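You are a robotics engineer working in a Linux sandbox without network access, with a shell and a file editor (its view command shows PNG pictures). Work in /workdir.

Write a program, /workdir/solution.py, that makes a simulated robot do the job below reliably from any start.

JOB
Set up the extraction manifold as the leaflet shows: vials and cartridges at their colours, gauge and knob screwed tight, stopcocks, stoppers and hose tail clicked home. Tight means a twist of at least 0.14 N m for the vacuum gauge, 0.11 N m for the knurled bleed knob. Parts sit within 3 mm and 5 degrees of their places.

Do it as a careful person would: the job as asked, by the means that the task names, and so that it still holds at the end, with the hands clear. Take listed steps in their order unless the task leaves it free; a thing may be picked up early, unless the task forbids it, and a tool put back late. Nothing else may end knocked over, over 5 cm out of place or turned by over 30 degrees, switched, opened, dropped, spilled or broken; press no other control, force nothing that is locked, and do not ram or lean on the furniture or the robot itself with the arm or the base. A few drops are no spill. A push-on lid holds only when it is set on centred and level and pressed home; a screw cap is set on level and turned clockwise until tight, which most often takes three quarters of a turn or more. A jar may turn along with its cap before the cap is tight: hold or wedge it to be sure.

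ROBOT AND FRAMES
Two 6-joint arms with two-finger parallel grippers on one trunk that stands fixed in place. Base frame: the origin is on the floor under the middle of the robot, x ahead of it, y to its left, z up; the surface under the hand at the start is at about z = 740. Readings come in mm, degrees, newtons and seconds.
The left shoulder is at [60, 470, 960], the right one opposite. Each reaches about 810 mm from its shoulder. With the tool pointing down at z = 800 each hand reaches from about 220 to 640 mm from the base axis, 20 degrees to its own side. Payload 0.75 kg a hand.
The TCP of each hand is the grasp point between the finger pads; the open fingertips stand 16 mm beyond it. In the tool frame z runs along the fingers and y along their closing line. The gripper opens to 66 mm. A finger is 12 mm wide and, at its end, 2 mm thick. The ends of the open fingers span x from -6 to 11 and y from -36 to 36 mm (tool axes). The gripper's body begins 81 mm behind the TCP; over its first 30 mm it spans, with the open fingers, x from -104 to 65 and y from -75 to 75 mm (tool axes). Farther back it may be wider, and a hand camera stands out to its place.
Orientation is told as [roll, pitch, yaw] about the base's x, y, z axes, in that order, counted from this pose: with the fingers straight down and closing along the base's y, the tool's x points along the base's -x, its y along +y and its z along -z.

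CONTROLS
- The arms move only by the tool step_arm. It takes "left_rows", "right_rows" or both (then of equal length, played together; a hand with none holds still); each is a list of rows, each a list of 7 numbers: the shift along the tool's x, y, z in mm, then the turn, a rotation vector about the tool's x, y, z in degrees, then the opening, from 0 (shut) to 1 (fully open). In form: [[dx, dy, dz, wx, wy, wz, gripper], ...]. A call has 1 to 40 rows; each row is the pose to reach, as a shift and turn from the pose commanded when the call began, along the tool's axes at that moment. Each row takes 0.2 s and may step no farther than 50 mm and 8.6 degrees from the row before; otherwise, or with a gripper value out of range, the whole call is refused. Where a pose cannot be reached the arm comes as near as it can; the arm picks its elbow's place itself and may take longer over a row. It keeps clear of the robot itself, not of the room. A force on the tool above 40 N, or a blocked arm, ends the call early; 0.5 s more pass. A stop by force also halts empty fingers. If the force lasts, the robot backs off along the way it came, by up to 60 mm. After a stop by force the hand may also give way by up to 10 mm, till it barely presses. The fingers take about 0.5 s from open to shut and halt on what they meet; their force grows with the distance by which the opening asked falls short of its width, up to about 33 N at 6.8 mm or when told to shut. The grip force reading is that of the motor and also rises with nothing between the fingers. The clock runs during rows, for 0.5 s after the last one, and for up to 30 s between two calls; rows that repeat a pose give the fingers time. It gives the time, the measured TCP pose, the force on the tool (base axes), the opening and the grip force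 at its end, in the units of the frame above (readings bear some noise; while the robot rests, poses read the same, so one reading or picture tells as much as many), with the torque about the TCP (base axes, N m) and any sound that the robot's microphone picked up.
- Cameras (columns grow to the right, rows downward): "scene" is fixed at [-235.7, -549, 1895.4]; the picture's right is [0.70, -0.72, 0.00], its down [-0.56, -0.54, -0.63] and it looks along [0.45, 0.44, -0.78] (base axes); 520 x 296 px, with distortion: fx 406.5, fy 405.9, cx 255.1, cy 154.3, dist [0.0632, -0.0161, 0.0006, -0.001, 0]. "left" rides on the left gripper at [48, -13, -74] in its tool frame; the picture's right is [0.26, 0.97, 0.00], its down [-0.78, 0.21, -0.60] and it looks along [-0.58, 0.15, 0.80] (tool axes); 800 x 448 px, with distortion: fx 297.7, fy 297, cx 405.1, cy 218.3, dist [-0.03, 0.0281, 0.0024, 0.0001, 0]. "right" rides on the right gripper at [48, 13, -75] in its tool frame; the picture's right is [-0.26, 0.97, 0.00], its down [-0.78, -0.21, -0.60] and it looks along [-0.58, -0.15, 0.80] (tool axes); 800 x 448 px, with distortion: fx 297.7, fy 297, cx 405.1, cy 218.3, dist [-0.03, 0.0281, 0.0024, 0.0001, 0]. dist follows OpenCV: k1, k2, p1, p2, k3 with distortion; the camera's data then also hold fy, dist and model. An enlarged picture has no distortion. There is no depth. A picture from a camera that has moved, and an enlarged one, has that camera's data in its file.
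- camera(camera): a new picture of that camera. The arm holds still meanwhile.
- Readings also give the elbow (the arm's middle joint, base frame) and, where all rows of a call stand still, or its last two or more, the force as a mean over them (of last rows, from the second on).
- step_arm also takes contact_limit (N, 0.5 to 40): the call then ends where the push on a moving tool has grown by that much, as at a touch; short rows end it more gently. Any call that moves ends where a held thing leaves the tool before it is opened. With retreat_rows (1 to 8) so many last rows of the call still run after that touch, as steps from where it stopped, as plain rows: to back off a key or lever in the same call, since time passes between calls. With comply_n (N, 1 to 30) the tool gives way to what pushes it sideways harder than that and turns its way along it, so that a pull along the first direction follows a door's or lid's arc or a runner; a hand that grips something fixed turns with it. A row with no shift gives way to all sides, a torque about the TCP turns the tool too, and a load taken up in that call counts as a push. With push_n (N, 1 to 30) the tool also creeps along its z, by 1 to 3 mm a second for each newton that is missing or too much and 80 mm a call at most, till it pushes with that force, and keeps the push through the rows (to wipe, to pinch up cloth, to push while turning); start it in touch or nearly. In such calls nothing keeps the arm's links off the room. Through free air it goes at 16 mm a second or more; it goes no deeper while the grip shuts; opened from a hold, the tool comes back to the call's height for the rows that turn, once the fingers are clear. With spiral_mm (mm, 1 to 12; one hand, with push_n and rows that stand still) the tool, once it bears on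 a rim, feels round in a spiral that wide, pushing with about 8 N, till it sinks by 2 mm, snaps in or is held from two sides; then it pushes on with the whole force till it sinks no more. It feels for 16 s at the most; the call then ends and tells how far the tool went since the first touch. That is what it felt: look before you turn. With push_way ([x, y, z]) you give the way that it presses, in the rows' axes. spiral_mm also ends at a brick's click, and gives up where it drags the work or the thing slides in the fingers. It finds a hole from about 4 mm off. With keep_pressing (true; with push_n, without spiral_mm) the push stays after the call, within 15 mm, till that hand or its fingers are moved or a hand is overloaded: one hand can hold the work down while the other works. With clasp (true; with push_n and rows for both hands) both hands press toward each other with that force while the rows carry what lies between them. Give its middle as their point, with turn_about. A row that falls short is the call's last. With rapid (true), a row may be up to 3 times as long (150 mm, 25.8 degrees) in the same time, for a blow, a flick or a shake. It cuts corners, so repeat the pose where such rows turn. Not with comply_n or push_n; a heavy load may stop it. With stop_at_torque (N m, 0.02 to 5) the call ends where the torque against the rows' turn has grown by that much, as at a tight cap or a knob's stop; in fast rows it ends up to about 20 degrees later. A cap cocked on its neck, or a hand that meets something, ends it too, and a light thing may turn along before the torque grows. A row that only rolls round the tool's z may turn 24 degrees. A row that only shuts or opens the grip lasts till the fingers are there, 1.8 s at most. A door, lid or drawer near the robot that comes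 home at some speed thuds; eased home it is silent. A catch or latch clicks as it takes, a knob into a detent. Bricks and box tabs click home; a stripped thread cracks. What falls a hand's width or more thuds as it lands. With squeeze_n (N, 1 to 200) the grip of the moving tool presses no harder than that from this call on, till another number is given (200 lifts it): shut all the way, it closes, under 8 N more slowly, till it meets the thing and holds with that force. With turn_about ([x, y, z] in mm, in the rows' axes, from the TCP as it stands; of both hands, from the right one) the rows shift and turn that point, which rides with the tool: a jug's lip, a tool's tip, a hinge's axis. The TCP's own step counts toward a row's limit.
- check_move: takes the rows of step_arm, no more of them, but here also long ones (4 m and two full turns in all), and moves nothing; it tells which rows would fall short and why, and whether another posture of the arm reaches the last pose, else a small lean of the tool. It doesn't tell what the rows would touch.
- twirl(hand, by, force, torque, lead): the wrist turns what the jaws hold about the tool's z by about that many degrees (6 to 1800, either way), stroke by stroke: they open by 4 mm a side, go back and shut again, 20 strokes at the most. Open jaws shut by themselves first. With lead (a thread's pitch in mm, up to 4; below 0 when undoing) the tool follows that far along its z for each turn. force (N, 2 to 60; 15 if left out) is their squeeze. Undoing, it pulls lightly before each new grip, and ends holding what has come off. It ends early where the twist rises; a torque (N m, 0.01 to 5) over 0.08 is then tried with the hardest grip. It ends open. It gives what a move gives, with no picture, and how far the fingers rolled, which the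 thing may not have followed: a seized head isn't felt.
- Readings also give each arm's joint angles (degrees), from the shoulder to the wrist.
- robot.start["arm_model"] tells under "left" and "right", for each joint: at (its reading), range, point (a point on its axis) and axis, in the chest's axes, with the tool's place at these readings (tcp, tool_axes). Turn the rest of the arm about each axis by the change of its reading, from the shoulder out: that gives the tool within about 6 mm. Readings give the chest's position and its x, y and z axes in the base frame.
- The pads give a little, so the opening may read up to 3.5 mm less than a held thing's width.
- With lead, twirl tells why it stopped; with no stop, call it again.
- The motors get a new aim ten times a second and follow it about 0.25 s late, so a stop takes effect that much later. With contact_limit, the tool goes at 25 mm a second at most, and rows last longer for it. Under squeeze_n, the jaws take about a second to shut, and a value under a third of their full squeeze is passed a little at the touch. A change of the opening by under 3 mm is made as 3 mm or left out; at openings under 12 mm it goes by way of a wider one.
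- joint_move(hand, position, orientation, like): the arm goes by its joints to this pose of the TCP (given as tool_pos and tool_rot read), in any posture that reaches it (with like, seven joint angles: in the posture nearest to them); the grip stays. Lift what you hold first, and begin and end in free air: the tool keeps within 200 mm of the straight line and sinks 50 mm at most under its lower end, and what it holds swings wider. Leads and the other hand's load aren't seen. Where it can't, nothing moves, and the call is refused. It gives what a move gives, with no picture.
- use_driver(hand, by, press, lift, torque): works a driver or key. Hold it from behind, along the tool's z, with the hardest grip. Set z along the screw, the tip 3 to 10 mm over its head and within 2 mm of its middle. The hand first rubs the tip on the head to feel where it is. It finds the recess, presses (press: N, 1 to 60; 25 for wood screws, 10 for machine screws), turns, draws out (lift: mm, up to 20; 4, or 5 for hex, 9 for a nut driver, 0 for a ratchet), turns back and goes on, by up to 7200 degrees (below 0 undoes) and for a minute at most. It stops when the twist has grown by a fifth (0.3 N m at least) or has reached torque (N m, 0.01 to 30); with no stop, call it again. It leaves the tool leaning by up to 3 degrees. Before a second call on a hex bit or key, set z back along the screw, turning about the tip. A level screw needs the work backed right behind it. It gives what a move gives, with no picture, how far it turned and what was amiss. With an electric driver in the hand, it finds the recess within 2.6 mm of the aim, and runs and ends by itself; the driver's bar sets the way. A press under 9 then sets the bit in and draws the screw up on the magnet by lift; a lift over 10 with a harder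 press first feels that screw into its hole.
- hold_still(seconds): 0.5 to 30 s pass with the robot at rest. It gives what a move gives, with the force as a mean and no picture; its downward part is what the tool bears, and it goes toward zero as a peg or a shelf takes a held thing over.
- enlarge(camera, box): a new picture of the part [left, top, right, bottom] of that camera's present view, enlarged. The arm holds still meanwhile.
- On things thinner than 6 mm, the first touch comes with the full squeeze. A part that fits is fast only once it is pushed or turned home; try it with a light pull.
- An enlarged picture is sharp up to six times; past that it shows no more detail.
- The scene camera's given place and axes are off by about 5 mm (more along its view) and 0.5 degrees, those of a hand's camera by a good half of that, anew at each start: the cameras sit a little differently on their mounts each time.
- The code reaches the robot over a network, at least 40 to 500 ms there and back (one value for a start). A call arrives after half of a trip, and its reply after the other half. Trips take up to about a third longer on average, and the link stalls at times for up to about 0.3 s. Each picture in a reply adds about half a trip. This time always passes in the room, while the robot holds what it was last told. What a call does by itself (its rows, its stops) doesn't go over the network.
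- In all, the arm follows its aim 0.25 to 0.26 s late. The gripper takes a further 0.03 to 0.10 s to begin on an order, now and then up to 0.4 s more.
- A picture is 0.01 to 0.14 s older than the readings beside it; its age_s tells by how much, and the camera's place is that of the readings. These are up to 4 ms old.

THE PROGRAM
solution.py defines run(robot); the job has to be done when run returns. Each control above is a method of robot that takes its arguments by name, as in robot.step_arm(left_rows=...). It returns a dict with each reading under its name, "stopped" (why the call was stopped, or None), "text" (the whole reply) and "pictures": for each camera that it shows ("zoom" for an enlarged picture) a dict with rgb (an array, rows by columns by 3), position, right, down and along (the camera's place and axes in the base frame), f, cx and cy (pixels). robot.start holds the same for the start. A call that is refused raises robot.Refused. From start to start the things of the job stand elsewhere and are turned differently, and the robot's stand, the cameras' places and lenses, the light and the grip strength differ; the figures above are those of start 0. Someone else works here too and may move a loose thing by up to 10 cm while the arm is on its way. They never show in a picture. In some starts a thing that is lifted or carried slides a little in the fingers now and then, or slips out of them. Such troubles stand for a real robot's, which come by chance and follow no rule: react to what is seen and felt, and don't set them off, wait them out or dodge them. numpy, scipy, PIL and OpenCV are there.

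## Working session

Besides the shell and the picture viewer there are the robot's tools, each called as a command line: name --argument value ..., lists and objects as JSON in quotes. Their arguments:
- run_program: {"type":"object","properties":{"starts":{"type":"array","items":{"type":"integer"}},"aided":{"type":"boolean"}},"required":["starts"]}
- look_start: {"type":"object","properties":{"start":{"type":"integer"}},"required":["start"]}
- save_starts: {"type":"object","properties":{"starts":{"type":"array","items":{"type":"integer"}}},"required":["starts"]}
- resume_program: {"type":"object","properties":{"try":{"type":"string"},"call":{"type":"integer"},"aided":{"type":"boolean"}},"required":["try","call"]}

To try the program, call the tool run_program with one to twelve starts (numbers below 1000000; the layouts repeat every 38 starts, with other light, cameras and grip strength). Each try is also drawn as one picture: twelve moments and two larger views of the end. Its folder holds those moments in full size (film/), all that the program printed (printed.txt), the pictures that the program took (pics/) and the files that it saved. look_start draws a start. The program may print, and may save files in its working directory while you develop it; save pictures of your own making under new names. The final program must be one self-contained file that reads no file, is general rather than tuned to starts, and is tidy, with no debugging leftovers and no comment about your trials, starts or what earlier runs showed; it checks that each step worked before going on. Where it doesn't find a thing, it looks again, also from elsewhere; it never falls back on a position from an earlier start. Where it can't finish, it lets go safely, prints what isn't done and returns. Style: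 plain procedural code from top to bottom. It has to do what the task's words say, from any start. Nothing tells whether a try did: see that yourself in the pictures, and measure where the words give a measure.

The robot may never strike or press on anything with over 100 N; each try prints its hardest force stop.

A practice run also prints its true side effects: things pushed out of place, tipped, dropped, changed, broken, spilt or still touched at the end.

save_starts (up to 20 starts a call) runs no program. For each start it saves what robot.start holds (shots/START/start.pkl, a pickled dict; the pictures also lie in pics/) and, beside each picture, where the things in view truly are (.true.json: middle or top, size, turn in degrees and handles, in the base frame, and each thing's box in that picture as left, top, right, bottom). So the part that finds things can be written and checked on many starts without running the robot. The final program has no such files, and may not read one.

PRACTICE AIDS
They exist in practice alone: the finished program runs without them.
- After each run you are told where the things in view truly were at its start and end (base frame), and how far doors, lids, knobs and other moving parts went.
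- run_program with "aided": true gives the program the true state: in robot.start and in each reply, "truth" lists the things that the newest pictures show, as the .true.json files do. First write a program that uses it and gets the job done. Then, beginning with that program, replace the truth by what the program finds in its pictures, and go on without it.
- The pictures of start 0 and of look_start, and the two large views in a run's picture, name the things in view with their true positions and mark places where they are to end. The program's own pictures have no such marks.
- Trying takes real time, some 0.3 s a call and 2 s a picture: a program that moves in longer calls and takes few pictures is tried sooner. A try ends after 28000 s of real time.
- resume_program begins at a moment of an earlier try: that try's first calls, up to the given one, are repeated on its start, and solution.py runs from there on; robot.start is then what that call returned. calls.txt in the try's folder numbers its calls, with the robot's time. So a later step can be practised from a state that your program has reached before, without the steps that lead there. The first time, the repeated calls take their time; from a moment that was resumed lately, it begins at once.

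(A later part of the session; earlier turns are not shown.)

```bash
cd /workdir; cat src/70_survey.py
```

```text
# ------------------------------------------------------------------ looking about

CLEAR_RAY = unit([0, -.42, 1])  # a line of sight, in the camera's frame, that passes well over the fingertips


def take_view(hand, points, zoom):
    """A new picture from a hand's camera, enlarged up to so many times about one or more points."""
    uv = pixels(S.lens[hand], apply(inv(tool(hand) @ mount(hand)), np.atleast_2d(points)))
    zoom = min(zoom, *(.72 * PICTURE / (np.ptp(uv, axis=0) + 1)))
    if zoom < 1.15:
        picture = S.robot.camera(camera=hand)["pictures"][hand]
    else:
        size = PICTURE / zoom
        corner = np.clip((uv.min(0) + uv.max(0) - size) / 2, 0, PICTURE - size)
        picture = S.robot.enlarge(camera=hand, box=np.r_[corner, corner + size].astype(int).tolist())["pictures"]["zoom"]
    return make_view(hand, picture, S.q[hand], S.width[hand])


def viewpoints(hand, point, distances, steepest=50, count=500, but=()):
    """Joint angles from which the camera has a free sight of a point, and the directions that it looks in."""
    steep = steepest * DEG * np.sqrt(S.random.uniform(0, 1, count))
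    R = (about(2, S.random.uniform(-np.pi, np.pi, count)) @ about(1, steep) @ about(2, S.random.uniform(-np.pi, np.pi, count))
         @ TOOL_DOWN @ swing(mount(hand)[:3, :3] @ CLEAR_RAY, EZ))
    sight = R @ mount(hand)[:3, :3] @ CLEAR_RAY
    eye = point - sight * S.random.uniform(*distances, count)[:, None]
    q = joints_for(hand, pose(R, eye - R @ mount(hand)[:3, 3]))
    good = np.flatnonzero((leeway(q) > 4 * DEG) & (abs(q[:, 3]) < 110 * DEG))
    if len(good):
        line = np.linspace(point - 25 * sight[good], eye[good], 30, axis=1)
        good = good[(room_at(hand, q[good]) > 30) & (clearance(line, 0, obstacles(*S.unknown, *but)) > 4)]
    return q[good], sight[good]


def effort(hand, q):
    return (abs(q - S.q[hand]) * [2, 2, 1.5, 1, 1, .7]).max(-1)


def got_to(hand, q):
    try:
        travel(hand, q, dwell=1)
    except Trouble:
        note("!!", sys.exc_info()[1])
        return False
    return True


def view_point(hand, point, distances, zoom, unlike=(), steepest=50, but=(), best=0):
    """Looks at a point from a handy place, in a direction unlike those given. None if the arm can't."""
    q, sight = viewpoints(hand, point, distances, steepest, but=but)
    cost = effort(hand, q) + (5 if best else 1.5) * abs(angle_between(sight, -EZ) - best * DEG)
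    for earlier in unlike:
        cost = cost + 8 * np.maximum(40 * DEG - angle_between(sight, earlier), 0)
    for k in cost.argsort()[:3]:
        if got_to(hand, q[k]):
            view = take_view(hand, point, zoom)
            view.sight = sight[k]
            return view


def table_gain(views):
    """The factors that turn the table's colour in these views into the usual one."""
    colours = []
    for view in views:
        spots = np.c_[lattice(300, 700, 30, 60, (430, 250 * SIDE[view.hand])), np.full(1800, TABLE)]
        uv = pixels(view, apply(inv(camera_of(view)), spots))
        colours.append(sample(view.rgb, uv)[look_up(view.hidden, uv, 1) == 0] + 1.)
    colours = np.vstack(colours)
    colours = colours[colours.sum(1) > np.percentile(colours.sum(1), 35)]
    blueness = colours[:, 2] / colours[:, 0]
    return TABLE_TINT / np.median(colours[blueness > np.percentile(blueness, 45)], 0)


def sight_fingers(hand):
    """Tells from the open fingertips how the camera sits on the hand."""
    view = take_view(hand, apply(tool(hand), [2, 0, 12]), 2.6)
    view.hidden = view.blank
    blades = [finger(side, view.width)[0] for side in (-1, 1)]
    fit = fit_shape([view], [mount(hand)], blades, np.eye(4), spread(np.eye(4), 6, .3), (60, 30, 12, 6, 3, 2))
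    if fit.share > .65:
        note_sighting(view, None, inv(mount(hand)) @ fit.T, fit.firmness)
        calibrate()
    return fit.share > .65


def settle(plate, T, height=TABLE, exact=True):
    """Notes that a plate has come to rest in a new place."""
    plate.T = level(*T[:2, 3], height, yaw_of(T))
    plate.stay = Record(T=plate.T, height=height, slack=spread(plate.T, [100, 100, .3 if exact else 2], [.1, .1, 50] if exact else [1, 1, 50]))


def seek_plate(kind, view, region, height=TABLE, heading=None):
    """The best fit of a plate to one view, or None; with a heading, the plate is known to be turned about so."""
    camera = camera_of(view)
    probes = [(stuff, weight, z + height, points) for stuff, weight, z, points in PATTERNS[kind]]
    fits = []
    yaws = np.arange(72) * 5 * DEG if heading is None else heading + np.arange(-4, 5) * 2 * DEG
    for x, y, yaw, score in vote([view], probes, region, 4, yaws, 2, 40):
        for half_turn in (0, np.pi) if kind == "tray" and heading is None else (0,):
            if score > .7:
                T = level(x, y, height, yaw + half_turn)
                fits.append(fit_shape([view], [camera], SHAPES[kind], T, spread(T, [15, 15, 30], 4), (14, 9, 5, 3, 2)))
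    others = [t for t in S.things if t.kind in PLATES and t.kind != kind and t.T[2, 3] > height - 30 and not t.home]
    fits = [f for f in fits if f.counts[0] > 50 and f.share > (.7 if kind in ("cover", "carrier") else .55)
            and abs(f.T[2, 3] - height) < 30 and all(norm(f.T[:2, 3] - t.T[:2, 3]) > 70 for t in others)]
    return max(fits, key=lambda f: f.share * f.counts[0] ** .3, default=None)


def record(view, plate, fit):
    note_sighting(view, plate, inv(camera_of(view)) @ fit.T, fit.firmness)
    calibrate()
    for thing in S.things:
        if thing.kind in PLATES:
            thing.T = thing.stay.T


def sight_plate(view, plate):
    """Finds a known plate in a view and calibrates with it; tells whether it was seen."""
    wide = not S.calibrated
    fit = fit_shape([view], [camera_of(view)], plate.shape, plate.T, spread(plate.T, 12, 3), (20, 12, 6, 3, 2) if wide else (8, 4, 2))
    if fit.share < .55 and fit.counts[0] > 50:
        fit = seek_plate(plate.kind, view, plate.T[:2, 3] + [[-120], [120]], plate.stay.height, yaw_of(plate.T)) or fit
    seen = fit.share > .55 and fit.counts[0] > 50 and norm(gap(plate.T, fit.T)[3:]) < 9 * DEG
    if seen:
        record(view, plate, fit)
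    note("sight", view.hand, plate.kind, fit.share, fit.counts[0], S.sightings[-1].misfit, gap(plate.T, fit.T) * [1, 1, 1, 57, 57, 57])
    return seen


def new_thing(kind):
    return Record(kind=kind, shape=SHAPES[kind], home=None, tried=[], sure=False, fast=False, handle_seen=False, turned=0., tamped=0, shoves=0)


def known(kind):
    return [t for t in S.things if t.kind == kind]


def middle_of(thing):
    return apply(thing.T, thing.shape[0].middle + [0, 0, thing.shape[0].half[2]] if thing.kind in PLATES else [0, 0, HEIGHT[thing.kind] / 2])


def find_plates():
    """Overlooks the bench from high up till the four plates are found."""
    spots = {"left": [(420, 560), (430, 200), (600, 450), (300, 450), (480, 0), (450, 750)],
             "right": [(400, -200), (450, 50), (500, -350), (350, -80), (450, 200), (300, -300)]}
    for hand in HANDS:
        views = [view_point(hand, np.array([*spot, TABLE]), (430, 480), 1, steepest=25) for spot in spots[hand][:2]]
        learn_colours(hand, table_gain([v for v in views if v]))
        for spot in spots[hand]:
            if sight_fingers(hand):
                break
            view_point(hand, np.array([*spot, TABLE]), (300, 400), 1, steepest=25)
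        S.views += [v for v in views if v]
    for attempt in range(12):
        for kind in PLATES:
            if not known(kind):
                fits = [(seek_plate(kind, v, BENCH), v) for v in S.views[-4 if attempt == 0 else -2:]]
                fits = [(fit, v) for fit, v in fits if fit]
                if fits:
                    fit, view = max(fits, key=lambda f: f[0].share * f[0].counts[0] ** .3)
                    plate = new_thing(kind)
                    settle(plate, fit.T)
                    S.things.append(plate)
                    note("found", kind, attempt, view.hand, fit.share, fit.counts, fit.T[:3, 3], yaw_of(fit.T) / DEG)
                    record(view, plate, fit)
        if all(known(kind) for kind in PLATES):
            return
        for hand in HANDS:
            spot = spots[hand][(attempt + 2) % 6]
            S.views.append(view_point(hand, np.array([*spot, TABLE]), (330, 480), 1, steepest=30) or S.views[-1])
    raise Trouble("not found: " + ", ".join(kind for kind in PLATES if not known(kind)))


def calibrate_arm(hand, count):
    """Looks at the plates from many postures, each as unlike the earlier ones as can be."""
    plates = [t for t in S.things if t.kind in PLATES]
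    choices = [(plate, q) for plate in plates
               for q in viewpoints(hand, middle_of(plate), (190, 300), 50, 400, [plate])[0][:80]]
    if not choices:
        return
    angles = np.array([q for _, q in choices]) * [1.5, 1.5, 1.5, 1, 1, .6]
    picks = [int(effort(hand, np.array([q for _, q in choices])).argmin())]
    while len(picks) < count:
        taken = np.array([sum(choices[k][0] is plate for k in picks) for plate, _ in choices])
        picks.append(int((norm(angles[:, None] - angles[picks]).min(1) / (1 + .3 * taken)).argmax()))
    while picks:
        plate, q = choices[picks.pop(int(np.argmin([effort(hand, choices[k][1]) for k in picks])))]
        if got_to(hand, q):
            S.views.append(take_view(hand, middle_of(plate), 1.6))
            sight_plate(S.views[-1], plate)


def link_arms():
    """Has each hand look at a plate on the other's side, till both have often enough seen the same."""
    for hand, kind in 2 * (3 * [("right", "chamber")] + 3 * [("left", "tray")]):
        counts = [[sum(s.plate is plate and s.hand == h and s.misfit < 8 for s in S.sightings) for h in HANDS] for plate in S.things]
        if np.min(counts, 1).sum() >= 4:
            return
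        plate = known(kind)[0]
        activate(hand)
        view = view_point(hand, middle_of(plate), (240, 400), 1.25, [camera_of(v)[:3, 2] for v in S.views[-2:]], 60, [plate])
        if view:
            S.views.append(view)
            sight_plate(view, plate)


def recalibrate():
    """Goes through all views again, now that it is known well where each plate should show in them."""
    fingers = [s for s in S.sightings if not s.plate]
    plates = [t for t in S.things if t.kind in PLATES]

    def fits(plate, T, reaches):
        for view in S.views:
            camera = camera_of(view)
            X = apply(inv(camera), middle_of(plate))
            if 60 < X[2] < 450 and not look_up(view.hidden, pixels(view, X[None]), 1)[0]:
                yield view, fit_shape([view], [camera], plate.shape, T, spread(T, 8, 2), reaches)

    tray = known("tray")[0]
    settle(tray, max((tray.T, tray.T @ level(0, 0, 0, np.pi)), key=lambda T: sum(f.share for _, f in fits(tray, T, (8, 4, 2)))))
    for reaches in ((16, 9, 5, 3, 2), (6, 3, 2)):
        S.sightings = list(fingers)
        for plate in plates:
            for view, fit in fits(plate, plate.T, reaches):
                if fit.share > .63 and fit.counts[0] > 80:
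                    note_sighting(view, plate, inv(camera_of(view)) @ fit.T, fit.firmness)
        calibrate(5)
        for plate in plates:
            plate.T = plate.stay.T
        note("misfit", len(S.sightings), np.percentile([s.misfit for s in S.sightings], [50, 80, 100]))


PARKING = {hand: np.array([270., 560 * SIDE[hand], 1080]) for hand in HANDS}


def park(hand):
    travel(hand, joints_for(hand, pose(about(2, SIDE[hand] * .5) @ TOOL_DOWN, PARKING[hand])), dwell=0)


def begin(robot):
    start = robot.start
    S.__dict__.clear()
    S.robot, S.random = robot, np.random.default_rng(1)
    S.q, S.width, S.aim, S.gain, S.likeness = {}, {}, {}, {}, {}
    S.trim = {h: np.zeros((2, 6)) for h in HANDS}
    S.errors = {h: np.zeros(len(ARM_SLACK)) for h in HANDS}
    S.held, S.load = dict.fromkeys(HANDS), dict.fromkeys(HANDS, 0.)
    S.adrift, S.heard, S.cramped = dict.fromkeys(HANDS, True), "", 0
    S.things, S.views, S.sightings, S.calibrated, S.grips = [], [], [], False, {}
    S.unknown = [Record(T=np.eye(4), shape=[block(700, 2000, 0, 875, (540, 0)), block(300, 1000, 0, 1025, (740, 150))])]
    S.slid = np.eye(4)
    take_readings(start)
    S.opening = dict.fromkeys(HANDS, FULL_OPENING)
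    S.given_mount = {h: inv(tool_reading(start, h)) @ picture_pose(start["pictures"][h]) for h in HANDS}
    S.lens = {h: Record(f=start["pictures"][h]["f"], centre=np.array([start["pictures"][h][c] for c in ("cx", "cy")])) for h in HANDS}
    for hand in HANDS:
        resync(hand)
    for hand in HANDS:
        park(hand)
```

```bash
cd /workdir; ls runs/030_start37 runs/030_start37/pics; cat runs/030_start37/printed.txt | cut -c1-200 | head -40; cat tools/show.py; cat tools/t_plates.py
```

```text
runs/030_start37:
calls.txt
film
film.png
log.pkl
notes.txt
pics
printed.txt
solution.py
views

runs/030_start37/pics:
000_left.json
000_left.png
000_right.json
000_right.png
000_scene.json
000_scene.png
008_left.json
008_left.png
010_left.json
010_left.png
011_zoom.json
011_zoom.png
014_right.json
014_right.png
016_right.json
016_right.png
017_zoom.json
017_zoom.png
020_left.json
020_left.png
022_right.json
022_right.png
025_left.json
025_left.png
027_right.json
027_right.png
030_left.json
030_left.png
032_right.json
032_right.png
035_left.json
035_left.png
037_right.json
037_right.png
040_left.json
040_left.png
042_right.json
042_right.png
045_left.json
045_left.png
047_right.json
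047_right.png
050_left.json
050_left.png
052_right.json
052_right.png
055_left.json
055_left.png
057_right.json
057_right.png
060_left.json
060_left.png
062_right.json
062_right.png
065_left.json
065_left.png
067_right.json
067_right.png
070_left.json
070_left.png
072_right.json
072_right.png
075_left.json
075_left.png
077_right.json
077_right.png
lib.Trouble: not found: carrier

cpu 13 calls 62 MB 177
"""dev: show.py [cN] [o] RUN n n n ... : a sheet of logged views (o: with believed outlines); without numbers a list; tN = first view at/after time N"""
import sys; sys.path.insert(0,'/workdir/tools')
from lib import *
os.system('rm -f /workdir/v/m.png'); ims=[]; labels=[]; args=sys.argv[1:]; cols=3; over=False
for a in args:
    if 'start' in a:
        D,V=restore(a,[]); run=a
        if a==args[-1]:
            for d in D['views']: print(d['n'],d['hand'][0],round(d['t']),d['tag'],round(d['f']/298,1),end='; ')
    elif a[0]=='c': cols=int(a[1:])
    elif a=='o': over=True
    else:
        if a[0]=='t': lo,_,hi=a[1:].partition('-'); ns=[v.n for v in V if float(lo)-.5<=v.t<=float(hi or lo)+.5]
        elif '-' in a: ns=range(int(a.split('-')[0]),int(a.split('-')[1])+1)
        else: ns=[int(a)]
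        for n in ns:
            v=V[n]; im=cv2.imread(f'/workdir/runs/{run}/views/{n}.png',-1); v.rgb=im[...,:3].copy(); im=im[...,2::-1].copy()
            if over:
                for k,T in v.T.values():
                    for _,_,uv in paint(v,inv(camera_of(v))@T,SHAPES[k])[1]: cv2.polylines(im,[np.rint(uv.clip(-1e4,1e4)*16).astype(np.int32)],True,(0,255,0),1,cv2.LINE_AA,4)
            ims.append(im); labels.append(f"{run[:3]}/{run.split('start')[1]} #{n} t{v.t:.0f} {v.tag}")
if ims: w=min(800,1600//cols); sheet(ims,cols,w,int(w*.56),labels=labels)
import sys; sys.path.insert(0,'/workdir/tools')
from lib import *
RUNS=('014_start0','014_start7','014_start30')
def gather(kind,shape,runs=RUNS,minf=400,mincount=120):
    out=[]
    for r in runs:
        D,V=restore(r); p=known(kind)[0]
        for v in V:
            if v.f<minf: continue
            T=inv(camera_of(v))@p.T
            if apply(T,p.shape[0].middle)[2]>380 or apply(T,p.shape[0].middle)[2]<50: continue
            f=fit_shape([v],[np.eye(4)],shape,T,spread(T,10,3),(14,8,4,2))
            if f.share>.55 and f.counts[0]>mincount:
                v.hand0=v.hand; v.run=r; v.like=S.likeness[v.hand]; v.gain=S.gain[v.hand]; out.append((v,f.T))
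    for k,(v,T) in enumerate(out):
        v.hand=(v.run,v.hand0); S.likeness[v.hand]=v.like; S.gain[v.hand]=v.gain
    return [o[0] for o in out],[o[1] for o in out]
def cover(x):
    top,th,bev,sl,sw,sy,kr,kb,ph,pr,px1,px2,sx,spy,br=x
    ports=[(-px2,0),(-px1,0),(px1,0),(px2,0),(-sx,spy),(sx,spy)]
    return [plate("white",240,110,top-th,top,bev),*colour_squares(sl,sw,sy,top+.1),
      drum("black",(kr,top+.2),(kr,64-kb),(kr-kb,64)),*[drum("hole",(pr,top+ph),at=a) for a in ports]]
def carrier(x):
    top,th,sl,sw,sy,hr,hd,cor,px1,px2=x
    return [plate("white",220,90,top-max(th,.7),top,.3,cor),*colour_squares(sl,sw,sy,top+.01),*[drum("hole",(hr,top+.01),at=(a,0)) for a in (-px2,-px1,px1,px2)]]
def chamber(x):
    top,bev,x0,gx,gy,gr,gh,kx,ky,kr,kh,hx,hy,hr,hh,ch=x
    return [plate("block",228-x0,110,0,top,bev,at=((228+x0)/2,0)),
      drum("brass",(gr,top),(gr,top+gh-ch),(gr-ch,top+gh),at=(gx,gy)),drum("brass",(kr,top),(kr,top+kh-ch),(kr-ch,top+kh),at=(kx,ky)),drum("clear",(hr,top),(hr,top+hh-ch),(hr-ch,top+hh),at=(hx,hy))]
def tray(x):
    top,bev,cor,hr,x1,x2,y1,y2,y3=x
    H=[(a,b) for b in (y1,y2) for a in (-x2,-x1,x1,x2)]+[(-x2,y3),(-x1,y3)]
    return [plate("tray",180,240,0,top,max(bev,.05),cor),*[drum("black",(hr,top+.01),at=a) for a in H]]
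if __name__=='__main__':
    for kind,fn,x0 in (('cover',cover,[36,10,1.5,26,24,-36,11.9,2,9,2.8,40,84,62,36,6]),('chamber',chamber,[40,2,120,180.2,28.7,3.9,11,161.8,-32.4,3.9,11,208.5,-32.4,2.9,9,1.2]),
       ('carrier',carrier,[42,2,26,18,-31,14.7,0,6,40,84]),('tray',tray,[18,.8,8,2.9,22,66,90,30,-30])):
        if sys.argv[1:] and kind not in sys.argv: continue
        V,Ts=gather(kind,fn(x0)); print(kind,len(V))
        x,Ts=tune(fn,x0,V,Ts,reaches=(5,3,2,2))
        pick=np.argsort([-v.f/T[2,3] for v,T in zip(V,Ts)])[[0,1,2,3,4,5]]
        sheet([crop(V[k],Ts[k],fn(x),overlay(V[k],Ts[k],fn(x),k=2),2) for k in pick],3,530,400,out=f'/workdir/v/t_{kind}.png')
```

```bash
cd /workdir; cat src/50_find.py; cat tools/lib.py
```

```text
# ------------------------------------------------------------------ finding things

BENCH = np.array([[150., -560.], [850., 950.]])


def material_map(view, stuff):
    """For each pixel, how much it looks like a material, from 1 to 255; 0 where the fingers are."""
    if stuff not in view.maps:
        likeness, k, smooth = S.likeness[view.hand], STUFF[stuff], cv2.blur(view.rgb, (3, 3))
        if stuff == "clear":
            contrast = cv2.morphologyEx(smooth[..., 1], cv2.MORPH_GRADIENT, np.ones((5, 5), np.uint8))
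            looks = np.clip((contrast * np.float32(S.gain[view.hand][1]) - 10) * 10, 0, 255).astype(np.uint8)
        elif stuff in ("table", "ground"):
            looks = likeness[k][colour_codes(smooth)]
        else:
            looks = cv2.subtract(likeness[k], likeness[AROUND[k]]).ravel()[colour_codes(smooth)]
        view.maps = {stuff: np.maximum(looks, 1) * (view.hidden == 0)}
    return view.maps[stuff]


def slant(view, z, corner, cell, size):
    """For each spot of a level map, the sine of the angle at which the view looks down on it, from the vertical."""
    x, y, height = np.float32(camera_of(view)[:3, 3] - [*corner, z])
    aside = (cell * np.arange(size[0], dtype="f") - x) ** 2 + ((cell * np.arange(size[1], dtype="f") - y) ** 2)[:, None]
    return np.sqrt(aside / (aside + height ** 2))


def layer_map(views, stuff, z, corner, cell, size):
    """A map of the level plane at height z: how much each spot looks like the material, over the views that see it."""
    total, seen = np.zeros(size[::-1], np.float32), np.zeros(size[::-1], np.float32)
    for view in views:
        plane = (inv(camera_of(view)) @ [[cell, 0, corner[0]], [0, cell, corner[1]], [0, 0, z], [0, 0, 1]])[:3]
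        lens = np.array([[view.f, 0, view.centre[0]], [0, view.f, view.centre[1]], [0, 0, 1]])
        layer = cv2.warpPerspective(material_map(view, stuff), lens @ plane, size,
                                    flags=cv2.INTER_NEAREST | cv2.WARP_INVERSE_MAP)
        slope = plane[2].astype(np.float32)
        depth = slope[0] * np.arange(size[0], dtype="f") + (slope[1] * np.arange(size[1], dtype="f") + slope[2])[:, None]
        weight = ((layer > 0) & (depth > 40) & (depth < 800)) * np.minimum(np.float32(view.f) / np.maximum(depth, 40), 2)
        if stuff in COLOUR_PLACES and z > TABLE + 44:
            weight *= .01 + slant(view, z, corner, cell, size) ** 4
        total += weight * layer
        seen += weight
    return total / (255 * (seen + .03)), seen


def vote(views, probes, region, cell, yaws, count, apart, allowed=None, maps=None):
    """The best places (x, y, yaw, score) for a pattern of probes: groups of material, weight, height and points."""
    margin = int(max(72, *[norm(np.array(p[3])).max() for p in probes]) / cell) + 2
    inner = np.ceil((region[1] - region[0]) / cell).astype(int)
    size, maps = tuple(int(n) for n in inner + 2 * margin), {} if maps is None else maps
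    for stuff, _, z, _ in probes:
        if (stuff, z, size) not in maps:
            maps[stuff, z, size] = layer_map(views, stuff, z, region[0] - margin * cell, cell, size)[0].astype(np.float16)
    layers = [np.float32(maps[stuff, z, size]) * np.float32(weight / len(points)) for stuff, weight, z, points in probes]
    best, best_yaw = np.full(inner[::-1], -9., np.float32), np.zeros(inner[::-1], np.float32)
    for yaw in yaws:
        score = np.zeros_like(best)
        for layer, probe in zip(layers, probes):
            for i, j in np.rint(np.array(probe[3]) @ about(2, yaw)[:2, :2].T / cell).astype(int) + margin:
                score += layer[j:j + inner[1], i:i + inner[0]]
        best_yaw[score > best] = yaw
        np.maximum(best, score, out=best)
    if allowed is not None:
        best[~allowed] = -9
    places = []
    for _ in range(count):
        j, i = np.unravel_index(best.argmax(), best.shape)
        places.append((*(region[0] + cell * np.array([i, j])), float(best_yaw[j, i]), float(best[j, i])))
        cv2.circle(best, (int(i), int(j)), int(apart / cell), -9., -1)
    return places


def part_probes(kind, mode, height):
    """Points inside a resting part, by material and height, and a ring of bare ground around it."""
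    shape = [p for p in SHAPES[kind] if p.solid and (p.stuff != "clear" or kind == "hose tail")]
    groups = {}
    for p in shape:
        core = np.linspace(p.low, p.high, 2 * int(1 + p.half[2] / 3) + 1)[1::2]
        across = np.r_[[[0, 0]], CIRCLE[::9] * .6 * p.half[0]] if p.half[0] > 7 else np.zeros((1, 2))
        for x, y, z in apply(mode.T, [(*(p.middle[:2] + at), z) for z in core for at in across]):
            if z > 0:
                groups.setdefault(p.stuff, {}).setdefault(round(z / 6) * 6 + height, []).append((x, y))
    if kind == "gauge" and mode.name == "upright":
        groups = {"pale": {height + 36: CIRCLE[::6] * 14}, "black": {height + 24: CIRCLE[::3] * 21}}
    telling = "orange" if kind == "stopcock" else next(iter(groups))
    weights = {stuff: 1 if len(groups) == 1 else .8 if stuff == telling else .3 for stuff in groups}
    probes = [(stuff, weights[stuff] * len(points) / sum(map(len, layers.values())), z, np.array(points))
              for stuff, layers in groups.items() for z, points in layers.items()]
    X = apply(mode.T, np.vstack([p.points for p in shape]))
    ring = CIRCLE[::3] * ((X.max(0) - X.min(0))[:2] / 2 + 9) + (X.max(0) + X.min(0))[:2] / 2
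    return probes + [("ground", .4, height, ring)] + [(stuff, -weight, round(X[:, 2].mean() / 6) * 6 + height, ring * 1.15)
                                                      for stuff, weight in weights.items()]


def within(thing, spots, margin):
    """Which spots (... x 2) lie over a thing, or within the margin of it."""
    X = np.vstack([p.points for p in thing.shape])
    X = X @ (level(0, 0, 0, -yaw_of(thing.T)) @ thing.T)[:3, :3].T
    local = (spots - thing.T[:2, 3]) @ about(2, yaw_of(thing.T))[:2, :2]
    return ((local > X.min(0)[:2] - margin) & (local < X.max(0)[:2] + margin)).all(-1)


def views_of(point, views, count, but=(), axis=np.zeros(3)):
    """The views that show a point best, across an axis and from directions as unlike as can be."""
    rated = []
    for view in views:
        camera = camera_of(view)
        X = apply(inv(camera), point)
        around = pixels(view, X + np.c_[CIRCLE[::6] * 12, np.zeros(6)])
        if X[2] > 50 and not look_up(view.hidden, around, 1).any():
            line = np.linspace(point, camera[:3, 3], 40)[3:]
            if all(distance_to(t, line).min() > 2 for t in S.things if not any(t is b for b in but)):
                sight = unit(point - camera[:3, 3])
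                rated.append([min(view.f / norm(X), 5) ** .7 * (1.02 - dot(sight, axis) ** 2), sight, view])
    chosen, best = [], max([r[0] for r in rated], default=0)
    rated = [r for r in rated if r[0] > .25 * best]
    while rated and len(chosen) < count:
        _, sight, view = rated.pop(int(np.argmax([r[0] for r in rated])))
        chosen.append(view)
        for r in rated:
            r[0] *= min(1, .4 + angle_between(r[1], sight))
    return chosen


def agreement(view, T, shape):
    """How well the colours inside a shape's outline suit its materials, each of which counts alike."""
    labels, outlines = paint(view, T, shape)
    v, u = np.nonzero(labels)
    shown = view.hidden[v, u] == 0
    stuffs = np.array([0] + [STUFF[o[0]] for o in outlines])[labels[v, u]][shown]
    codes = colour_codes(view.rgb[v, u][shown])
    marks = []
    for k in set(stuffs) - {STUFF["clear"]}:
        suited = suits(view.hand, codes[stuffs == k], k, STUFF["ground"])
        if list(STUFF)[k] in COLOUR_PLACES:  # a label may hide a part of the band
            suited = np.sort(suited)[len(suited) // 3:]
        marks.append((min(1, 4 * (stuffs == k).mean()), suited.mean()))
    marks.append((max(0, .8 - sum(w for w, _ in marks)), .6))
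    return sum(w * m for w, m in marks) / sum(w for w, _ in marks)


HANDLE = np.array([(x, y, z) for x in (-1.2, 1.2) for y in (-11.3, -12.8) for z in (11, 15, 19, 23, 25)])


def find_handle(views, cameras, T):
    """The turn about its axis that puts a stopcock's handle where the views show it, and how plainly they show it."""
    rolls = np.arange(-36, 36) * 5 * DEG
    poses, shown = T @ pose(about(2, rolls)), 0
    for view, camera in zip(views, cameras):
        orange = look_up(material_map(view, "orange"), pixels(view, apply(inv(camera) @ poses, HANDLE)), 0)
        sight = unit(apply(inv(poses), camera[:3, 3])[:, None] - HANDLE)
        line = HANDLE + sight * np.arange(4, 40, 3)[:, None, None, None]
        behind = ((norm(line[..., :2]) < 6.3) & (line[..., 2] < 38)).any(0)
        shown = shown + np.where(behind | (orange == 0), 0, orange / 255 - .3).mean(1)
    best = (shown - .06 * abs(rolls)).argmax()
    return rolls[best], shown[best]


def with_handle(fitter, views, cameras, kind, T):
    """The fit that a fitter gives from the pose T; for a stopcock, begun anew if the handle shows elsewhere."""
    fit = fitter(T)
    if kind == "stopcock":
        roll, shown = find_handle(views, cameras, fit.T)
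        if abs(roll) > 11 * DEG:
            fit = fitter(T @ pose(about(2, roll + gap(T, fit.T)[5])))
            roll, shown = find_handle(views, cameras, fit.T)
        side_on = all(abs(unit(apply(inv(fit.T), camera[:3, 3]) - HANDLE.mean(0))[0]) > .66 for camera in cameras)
        if side_on and abs(gap(T, fit.T)[5]) < 20 * DEG:  # from the side, a small turn of the handle can't be told
            fit.T = fit.T @ pose(about(2, -gap(T, fit.T)[5]))
        fit.handle_seen = shown > .25 and abs(roll) < 11 * DEG and not side_on
        note("  handle", roll / DEG, shown, np.sqrt(np.linalg.inv(fit.firmness + np.diag([1, 1, 1, 1e3, 1e3, 1]))[5, 5]) / DEG)
    return fit


def fit_part(kind, T, views, place=(6, 6, 1), angle=(4, 4, 15), any_roll=True):
    """Fits a part to views, and rates the fit from 0 to 1."""
    cameras = [camera_of(v) for v in views]
    middle = EZ * HEIGHT[kind] / 2
    scale = max(v.f / norm(apply(T, middle) - C[:3, 3]) for v, C in zip(views, cameras))
    first = np.clip(np.max(place) * scale, 4, 40)
    reaches = np.geomspace(first, 2, 2 + int(np.log2(first / 2)))

    def fitter(start):
        return fit_shape(views, cameras, SHAPES[kind], start, spread(start, place, angle, middle), reaches, .5)

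    fit = with_handle(fitter, views, cameras, kind, T) if any_roll else fitter(T)
    colours = np.mean([agreement(v, inv(C) @ fit.T, SHAPES[kind]) for v, C in zip(views, cameras)])
    fit.rating = fit.share * np.clip(.4 + colours, 0, 1)
    return fit


def supports(region, everywhere):
    """The levels that a part may rest on in a region: height, whether it has holes, its extent, and a test of spots."""
    plates = [t for t in S.things if t.kind in PLATES or t.kind == "leaflet"]
    tops = {"tray": TRAY_TOP, **({"cover": COVER_TOP, "chamber": BLOCK_TOP} if everywhere else {})}
    levels = [(TABLE, False, region, lambda spots: ~np.any([within(t, spots, 0) for t in plates], 0))]
    for t in plates:
        low, high = bounds(t)
        extent = np.array([np.maximum(low[:2] - 4, region[0]), np.minimum(high[:2] + 4, region[1])])
        if t.kind in tops and (extent[1] > extent[0] + 4).all():
            levels.append((t.T[2, 3] + tops[t.kind], t.kind == "tray", extent, lambda spots, t=t: within(t, spots, 2)))
    return levels


def seek_part(kind, views, region, but=(), everywhere=False, tries=5, maps=None):
    """Fits of a part to the views, best first, at places that no other known part takes."""
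    others = [t for t in S.things if t.kind in RESTS and not any(t is b for b in but)]
    guesses, maps = [], {} if maps is None else maps
    for height, holed, extent, over in supports(region, everywhere):
        spots = np.indices(np.ceil((extent[1] - extent[0]) / 2).astype(int)).T * 2 + extent[0]
        allowed = over(spots) & ~np.any([np.zeros(spots.shape[:2], bool), *[within(t, spots, 3) for t in others]], 0)
        for mode in RESTS[kind]:
            if holed or not mode.sunk:
                yaws = [0] if mode.round else np.arange(24) * 15 * DEG
                for x, y, yaw, score in vote(views, part_probes(kind, mode, height), extent, 2, yaws, PART_COUNTS[kind] + 2, 20, allowed, maps):
                    guesses.append((score, mode, height, x, y, yaw))
    places, fits = [], []
    for score, mode, height, x, y, yaw in sorted(guesses, key=lambda g: -g[0]):
        first = next((p for p in places if np.hypot(p[0] - x, p[1] - y) < 20), None)
        if first is None and len(places) < tries:
            first = x, y, score
            places.append(first)
        if first is None or score < max(.45, first[2] - .3):
            continue
        start = level(x, y, height, yaw) @ mode.T
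        shown = views_of(apply(start, [0, 0, HEIGHT[kind] / 2]), views, 3, but, start[:3, 2] * (HEIGHT[kind] > 50))
        for half_turn in (0,) if mode.round or family(kind) not in ("hose tail", "stopper", "knob") else (0, np.pi):
            if shown:
                start = level(x, y, height, yaw + half_turn) @ mode.T
                fit = fit_part(kind, start, shown, any_roll=False)
                fit.rating *= np.exp(-(angle_between(fit.T[2, :3], start[2, :3]) / .4) ** 2)
                fit.rating *= .85 if mode.name == "inverted" else 1
                fit.mode, fit.height, fit.views = mode, height, shown
                fits.append(fit)
    return sorted(fits, key=lambda f: -f.rating)
"""dev: load the src parts as one namespace"""
import glob, sys, pickle, time, json, os
os.environ.setdefault('OMP_NUM_THREADS','1'); os.environ.setdefault('OPENBLAS_NUM_THREADS','1')
import numpy as np, cv2
np.set_printoptions(precision=2,suppress=True,linewidth=190)
cv2.setNumThreads(1)
NOTES=[]; ECHO=[True]; CLOCK=[0]
def note(*a):
    line=f'{CLOCK[0]:.0f} '+' '.join(f'{x:.2f}' if isinstance(x,(float,np.floating)) else str(x) for x in a)
    if ECHO[0]: print(line)
    else:
        with open('notes.txt','a') as f: f.write(line+'\n')
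for _f in sorted(glob.glob('/workdir/src/[0-9]*.py')): exec(compile(open(_f).read(),_f,'exec'),globals())
def overlay(view,T,shape,im=None,k=1,marks=True,reach=3):
    im=cv2.resize(view.rgb[...,::-1],None,fx=k,fy=k,interpolation=cv2.INTER_CUBIC) if im is None else im
    e=find_edges(view,T,shape,reach); uv=pixels(view,apply(T,e.X))
    for p,t,w in zip(uv,e.target,e.weight):
        good=w>.4 and norm(p-t)<1+view.f/900
        cv2.circle(im,tuple(np.rint(((p+.5)*k-.5)*16).astype(int)),12,(0,255,0) if good else (255,0,255),-1,cv2.LINE_AA,4)
    return im
def crop(view,T,shape,im,k=1,m=15):
    uv=pixels(view,apply(T,np.vstack([p.points for p in shape])))*k
    a=np.maximum(uv.min(0)-m,0).astype(int); b=(uv.max(0)+m).astype(int)
    return im[a[1]:max(b[1],a[1]+1),a[0]:max(b[0],a[0]+1)]
def sheet(ims,cols,w,h,out='/workdir/v/m.png',labels=None):
    rows=(len(ims)+cols-1)//cols; o=np.zeros((rows*h,cols*w,3),np.uint8)
    for k,i in enumerate(ims):
        if i.size==0: continue
        s=min(w/i.shape[1],h/i.shape[0]); i=cv2.resize(i,(max(1,int(i.shape[1]*s)),max(1,int(i.shape[0]*s))),interpolation=cv2.INTER_AREA if s<1 else cv2.INTER_CUBIC)
        r,c=divmod(k,cols); o[r*h:r*h+i.shape[0],c*w:c*w+i.shape[1]]=i
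        if labels: cv2.putText(o,str(labels[k]),(c*w+3,r*h+14),0,0.45,(0,255,255),1,cv2.LINE_AA)
    cv2.imwrite(out,o)
def load_run(run,names=None):
    import ana
    L=pickle.load(open(f'/workdir/runs/{run}/log.pkl','rb')); st=L[0][2]
    S.errors={h:np.zeros(15) for h in HANDS}; S.gain={h:np.ones(3) for h in HANDS}; S.sightings=[]; S.calibrated=False; S.likeness={}; S.shyness=.01
    S.given_mount={h:inv(tool_reading(st,h))@picture_pose(st['pictures'][h]) for h in HANDS}
    V=[]
    for p in ana.pics(run):
        h=p['hand']
        if h=='scene': continue
        v=make_view(h,p,backward_near(h,picture_pose(p)@inv(S.given_mount[h]),joint_reading(p['rd'],h)),p['rd'][h+'_width']); v.name=p.get('name'); v.zoom=p['zoom']; v.truth=p.get('truth'); V.append(v)
    for h in HANDS:
        if any(v.hand==h for v in V): learn_colours(h,table_gain([v for v in V if v.hand==h]))
    return st,V
def grid_(l,w,n,m,at=(0,0)): return np.stack(np.meshgrid(np.linspace(-l/2,l/2,n),np.linspace(-w/2,w/2,m)),-1).reshape(-1,2)+at
def ring_(l,w,n,m,at=(0,0)):
    g=grid_(l,w,n,m); return g[(abs(g[:,0])>l/2-1)|(abs(g[:,1])>w/2-1)]+at
def tune(fn,x0,V,Ts,free_pose=True,reaches=(5,3,2),sig=3.,names=None):
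    """shape dimensions from views; Ts: poses in the cameras' frames"""
    x=np.array(x0,float); x0=x.copy(); Ts=list(Ts); n=len(x)
    for reach in reaches:
        sh=fn(x); N=np.eye(n)/sig**2; g=(x0-x)/sig**2; res=[]; var=[fn(x+.05*d) for d in np.eye(n)]
        for k,v in enumerate(V):
            if free_pose: Ts[k]=fit_shape([v],[np.eye(4)],sh,Ts[k],spread(Ts[k],5,2),(reach,)).T
            T=Ts[k]; e=find_edges(v,T,sh,reach)
            if len(e.X)<5: continue
            miss,Jp=edge_equations(v,T,e); uv=pixels(v,apply(T,e.X))
            def dist(p):
                H=cv2.convexHull(pixels(v,apply(T,p.points)).astype(np.float32)); return np.array([cv2.pointPolygonTest(H,(float(a),float(b)),True) for a,b in uv])
            D=np.array([dist(p) for p in sh]); own=abs(D).argmin(0); J=np.zeros((len(uv),n))
            for j in range(n):
                for i,p in enumerate(var[j]):
                    if (own==i).any() and not np.array_equal(p.points,sh[i].points): J[own==i,j]=((dist(p)-D[i])/.05)[own==i]
            w=e.weight/(1+(miss/(reach/3))**2); A=np.c_[J,Jp]; H=A.T@(A*w[:,None]); b=A.T@(w*miss)
            if free_pose:
                K=H[:n,n:]@np.linalg.inv(H[n:,n:]+np.linalg.inv(spread(T,5,2))); N+=H[:n,:n]-K@H[n:,:n]; g+=b[:n]-K@b[n:]
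            else: N+=H[:n,:n]; g+=b[:n]
            res+=list(abs(miss[e.weight>.5]))
        x=x+np.linalg.solve(N,g)
    print('tuned',x,'+-',np.sqrt(np.diag(np.linalg.inv(N)))*.5,'res',np.round(np.median(res),2),len(res))
    return x,Ts
def restore(run,only=None):
    D=pickle.load(open(f'/workdir/runs/{run}/log.pkl','rb')); S.__dict__.clear(); S.__dict__.update(D['state']); S.likeness={}
    for h in S.gain: learn_colours(h,S.gain[h])
    V=[]
    for d in D['views']:
        v=Record(**{k:x for k,x in d.items() if k not in('png','blank')}); v.maps={}; V.append(v)
        if 'png' in d: v.rgb=cv2.imdecode(d['png'],1); v.blank=np.unpackbits(d['blank']).reshape(448,800); v.hidden=finger_mask(v,(-1,1),3)
        elif only is None or v.n in only: im=cv2.imread(f'/workdir/runs/{run}/views/{v.n}.png',-1); v.rgb=im[...,:3].copy(); v.blank=im[...,3].copy(); v.hidden=finger_mask(v,(-1,1),3)
    S.views=[V[k] for k in D['kept']]
    for t in S.things: t.shape=SHAPES[t.kind] if t.kind in SHAPES else t.shape
    return D,V
def report_cal(free=True,rows=True):
    if free:
        for t in S.things:
            if t.kind in PLATES: t.stay.slack=spread(t.T,[100,100,10],[.1,.1,50])
    calibrate(8)
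    for h in HANDS: print(h,S.errors[h]*np.r_[[57.3]*9,1,1,1,[57.3]*3])
    print({t.kind:np.round(t.stay.T[2,3]-t.stay.height,1).item() for t in S.things if t.kind in PLATES})
    for s in S.sightings:
        if s.plate:
            m=gap(s.stay.T,true_tool(s.hand,s.q)@mount(s.hand)@s.seen); 
            if rows: print(s.hand,s.plate.kind,round(s.misfit,1),np.r_[s.stay.T[:3,:3]@m[:3],s.stay.T[:3,:3]@m[3:]/DEG],weight_torque(s.hand,s.q)[1:3])
    print('misfit',np.percentile([s.misfit for s in S.sightings],[50,80,100]))
def probe(*a): pass

def wrap(a): return (a + np.pi) % (2 * np.pi) - np.pi
EX,EY=np.eye(3)[:2]
def flipped(q):
    """The same tool pose with the wrist bent the other way."""
    return np.concatenate([q[..., :3], wrap(q[..., 3:4] + np.pi), -q[..., 4:5], wrap(q[..., 5:] + np.pi)], -1)


def backward_near(hand, T, near):
    q = backward(hand, T)
    other = flipped(q)
    return np.where((norm(wrap(q - near)) <= norm(wrap(other - near)))[..., None], q, other)
```

```bash
cd /workdir; cut -c1-220 runs/030_start37/notes.txt | head -30; python tools/show.py c3 030_start37 0 1 6 8 10 12
```

```text
22 found tray 0 right 0.72 [214] [ 399.79 -179.04  743.86] -95.64
22 found cover 0 left 0.75 [173] [602.26 602.75 747.76] -138.56
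47 found chamber 3 right 0.81 [165] [492.93 173.92 733.08] 153.20
113 Traceback (most recent call last):
  File "/workdir/tools/live.py", line 38, in run
    try: fn(Rec(robot))
         ~~^^^^^^^^^^^^
  File "solution.py", line 7, in run
    else: begin(robot); survey(); save_warm()
                        ~~~~~~^^
  File "/workdir/src/72_parts.py", line 142, in survey
    find_plates()
    ~~~~~~~~~~~^^
  File "/workdir/src/70_survey.py", line 172, in find_plates
    raise Trouble("not found: " + ", ".join(kind for kind in PLATES if not known(kind)))
lib.Trouble: not found: carrier
```

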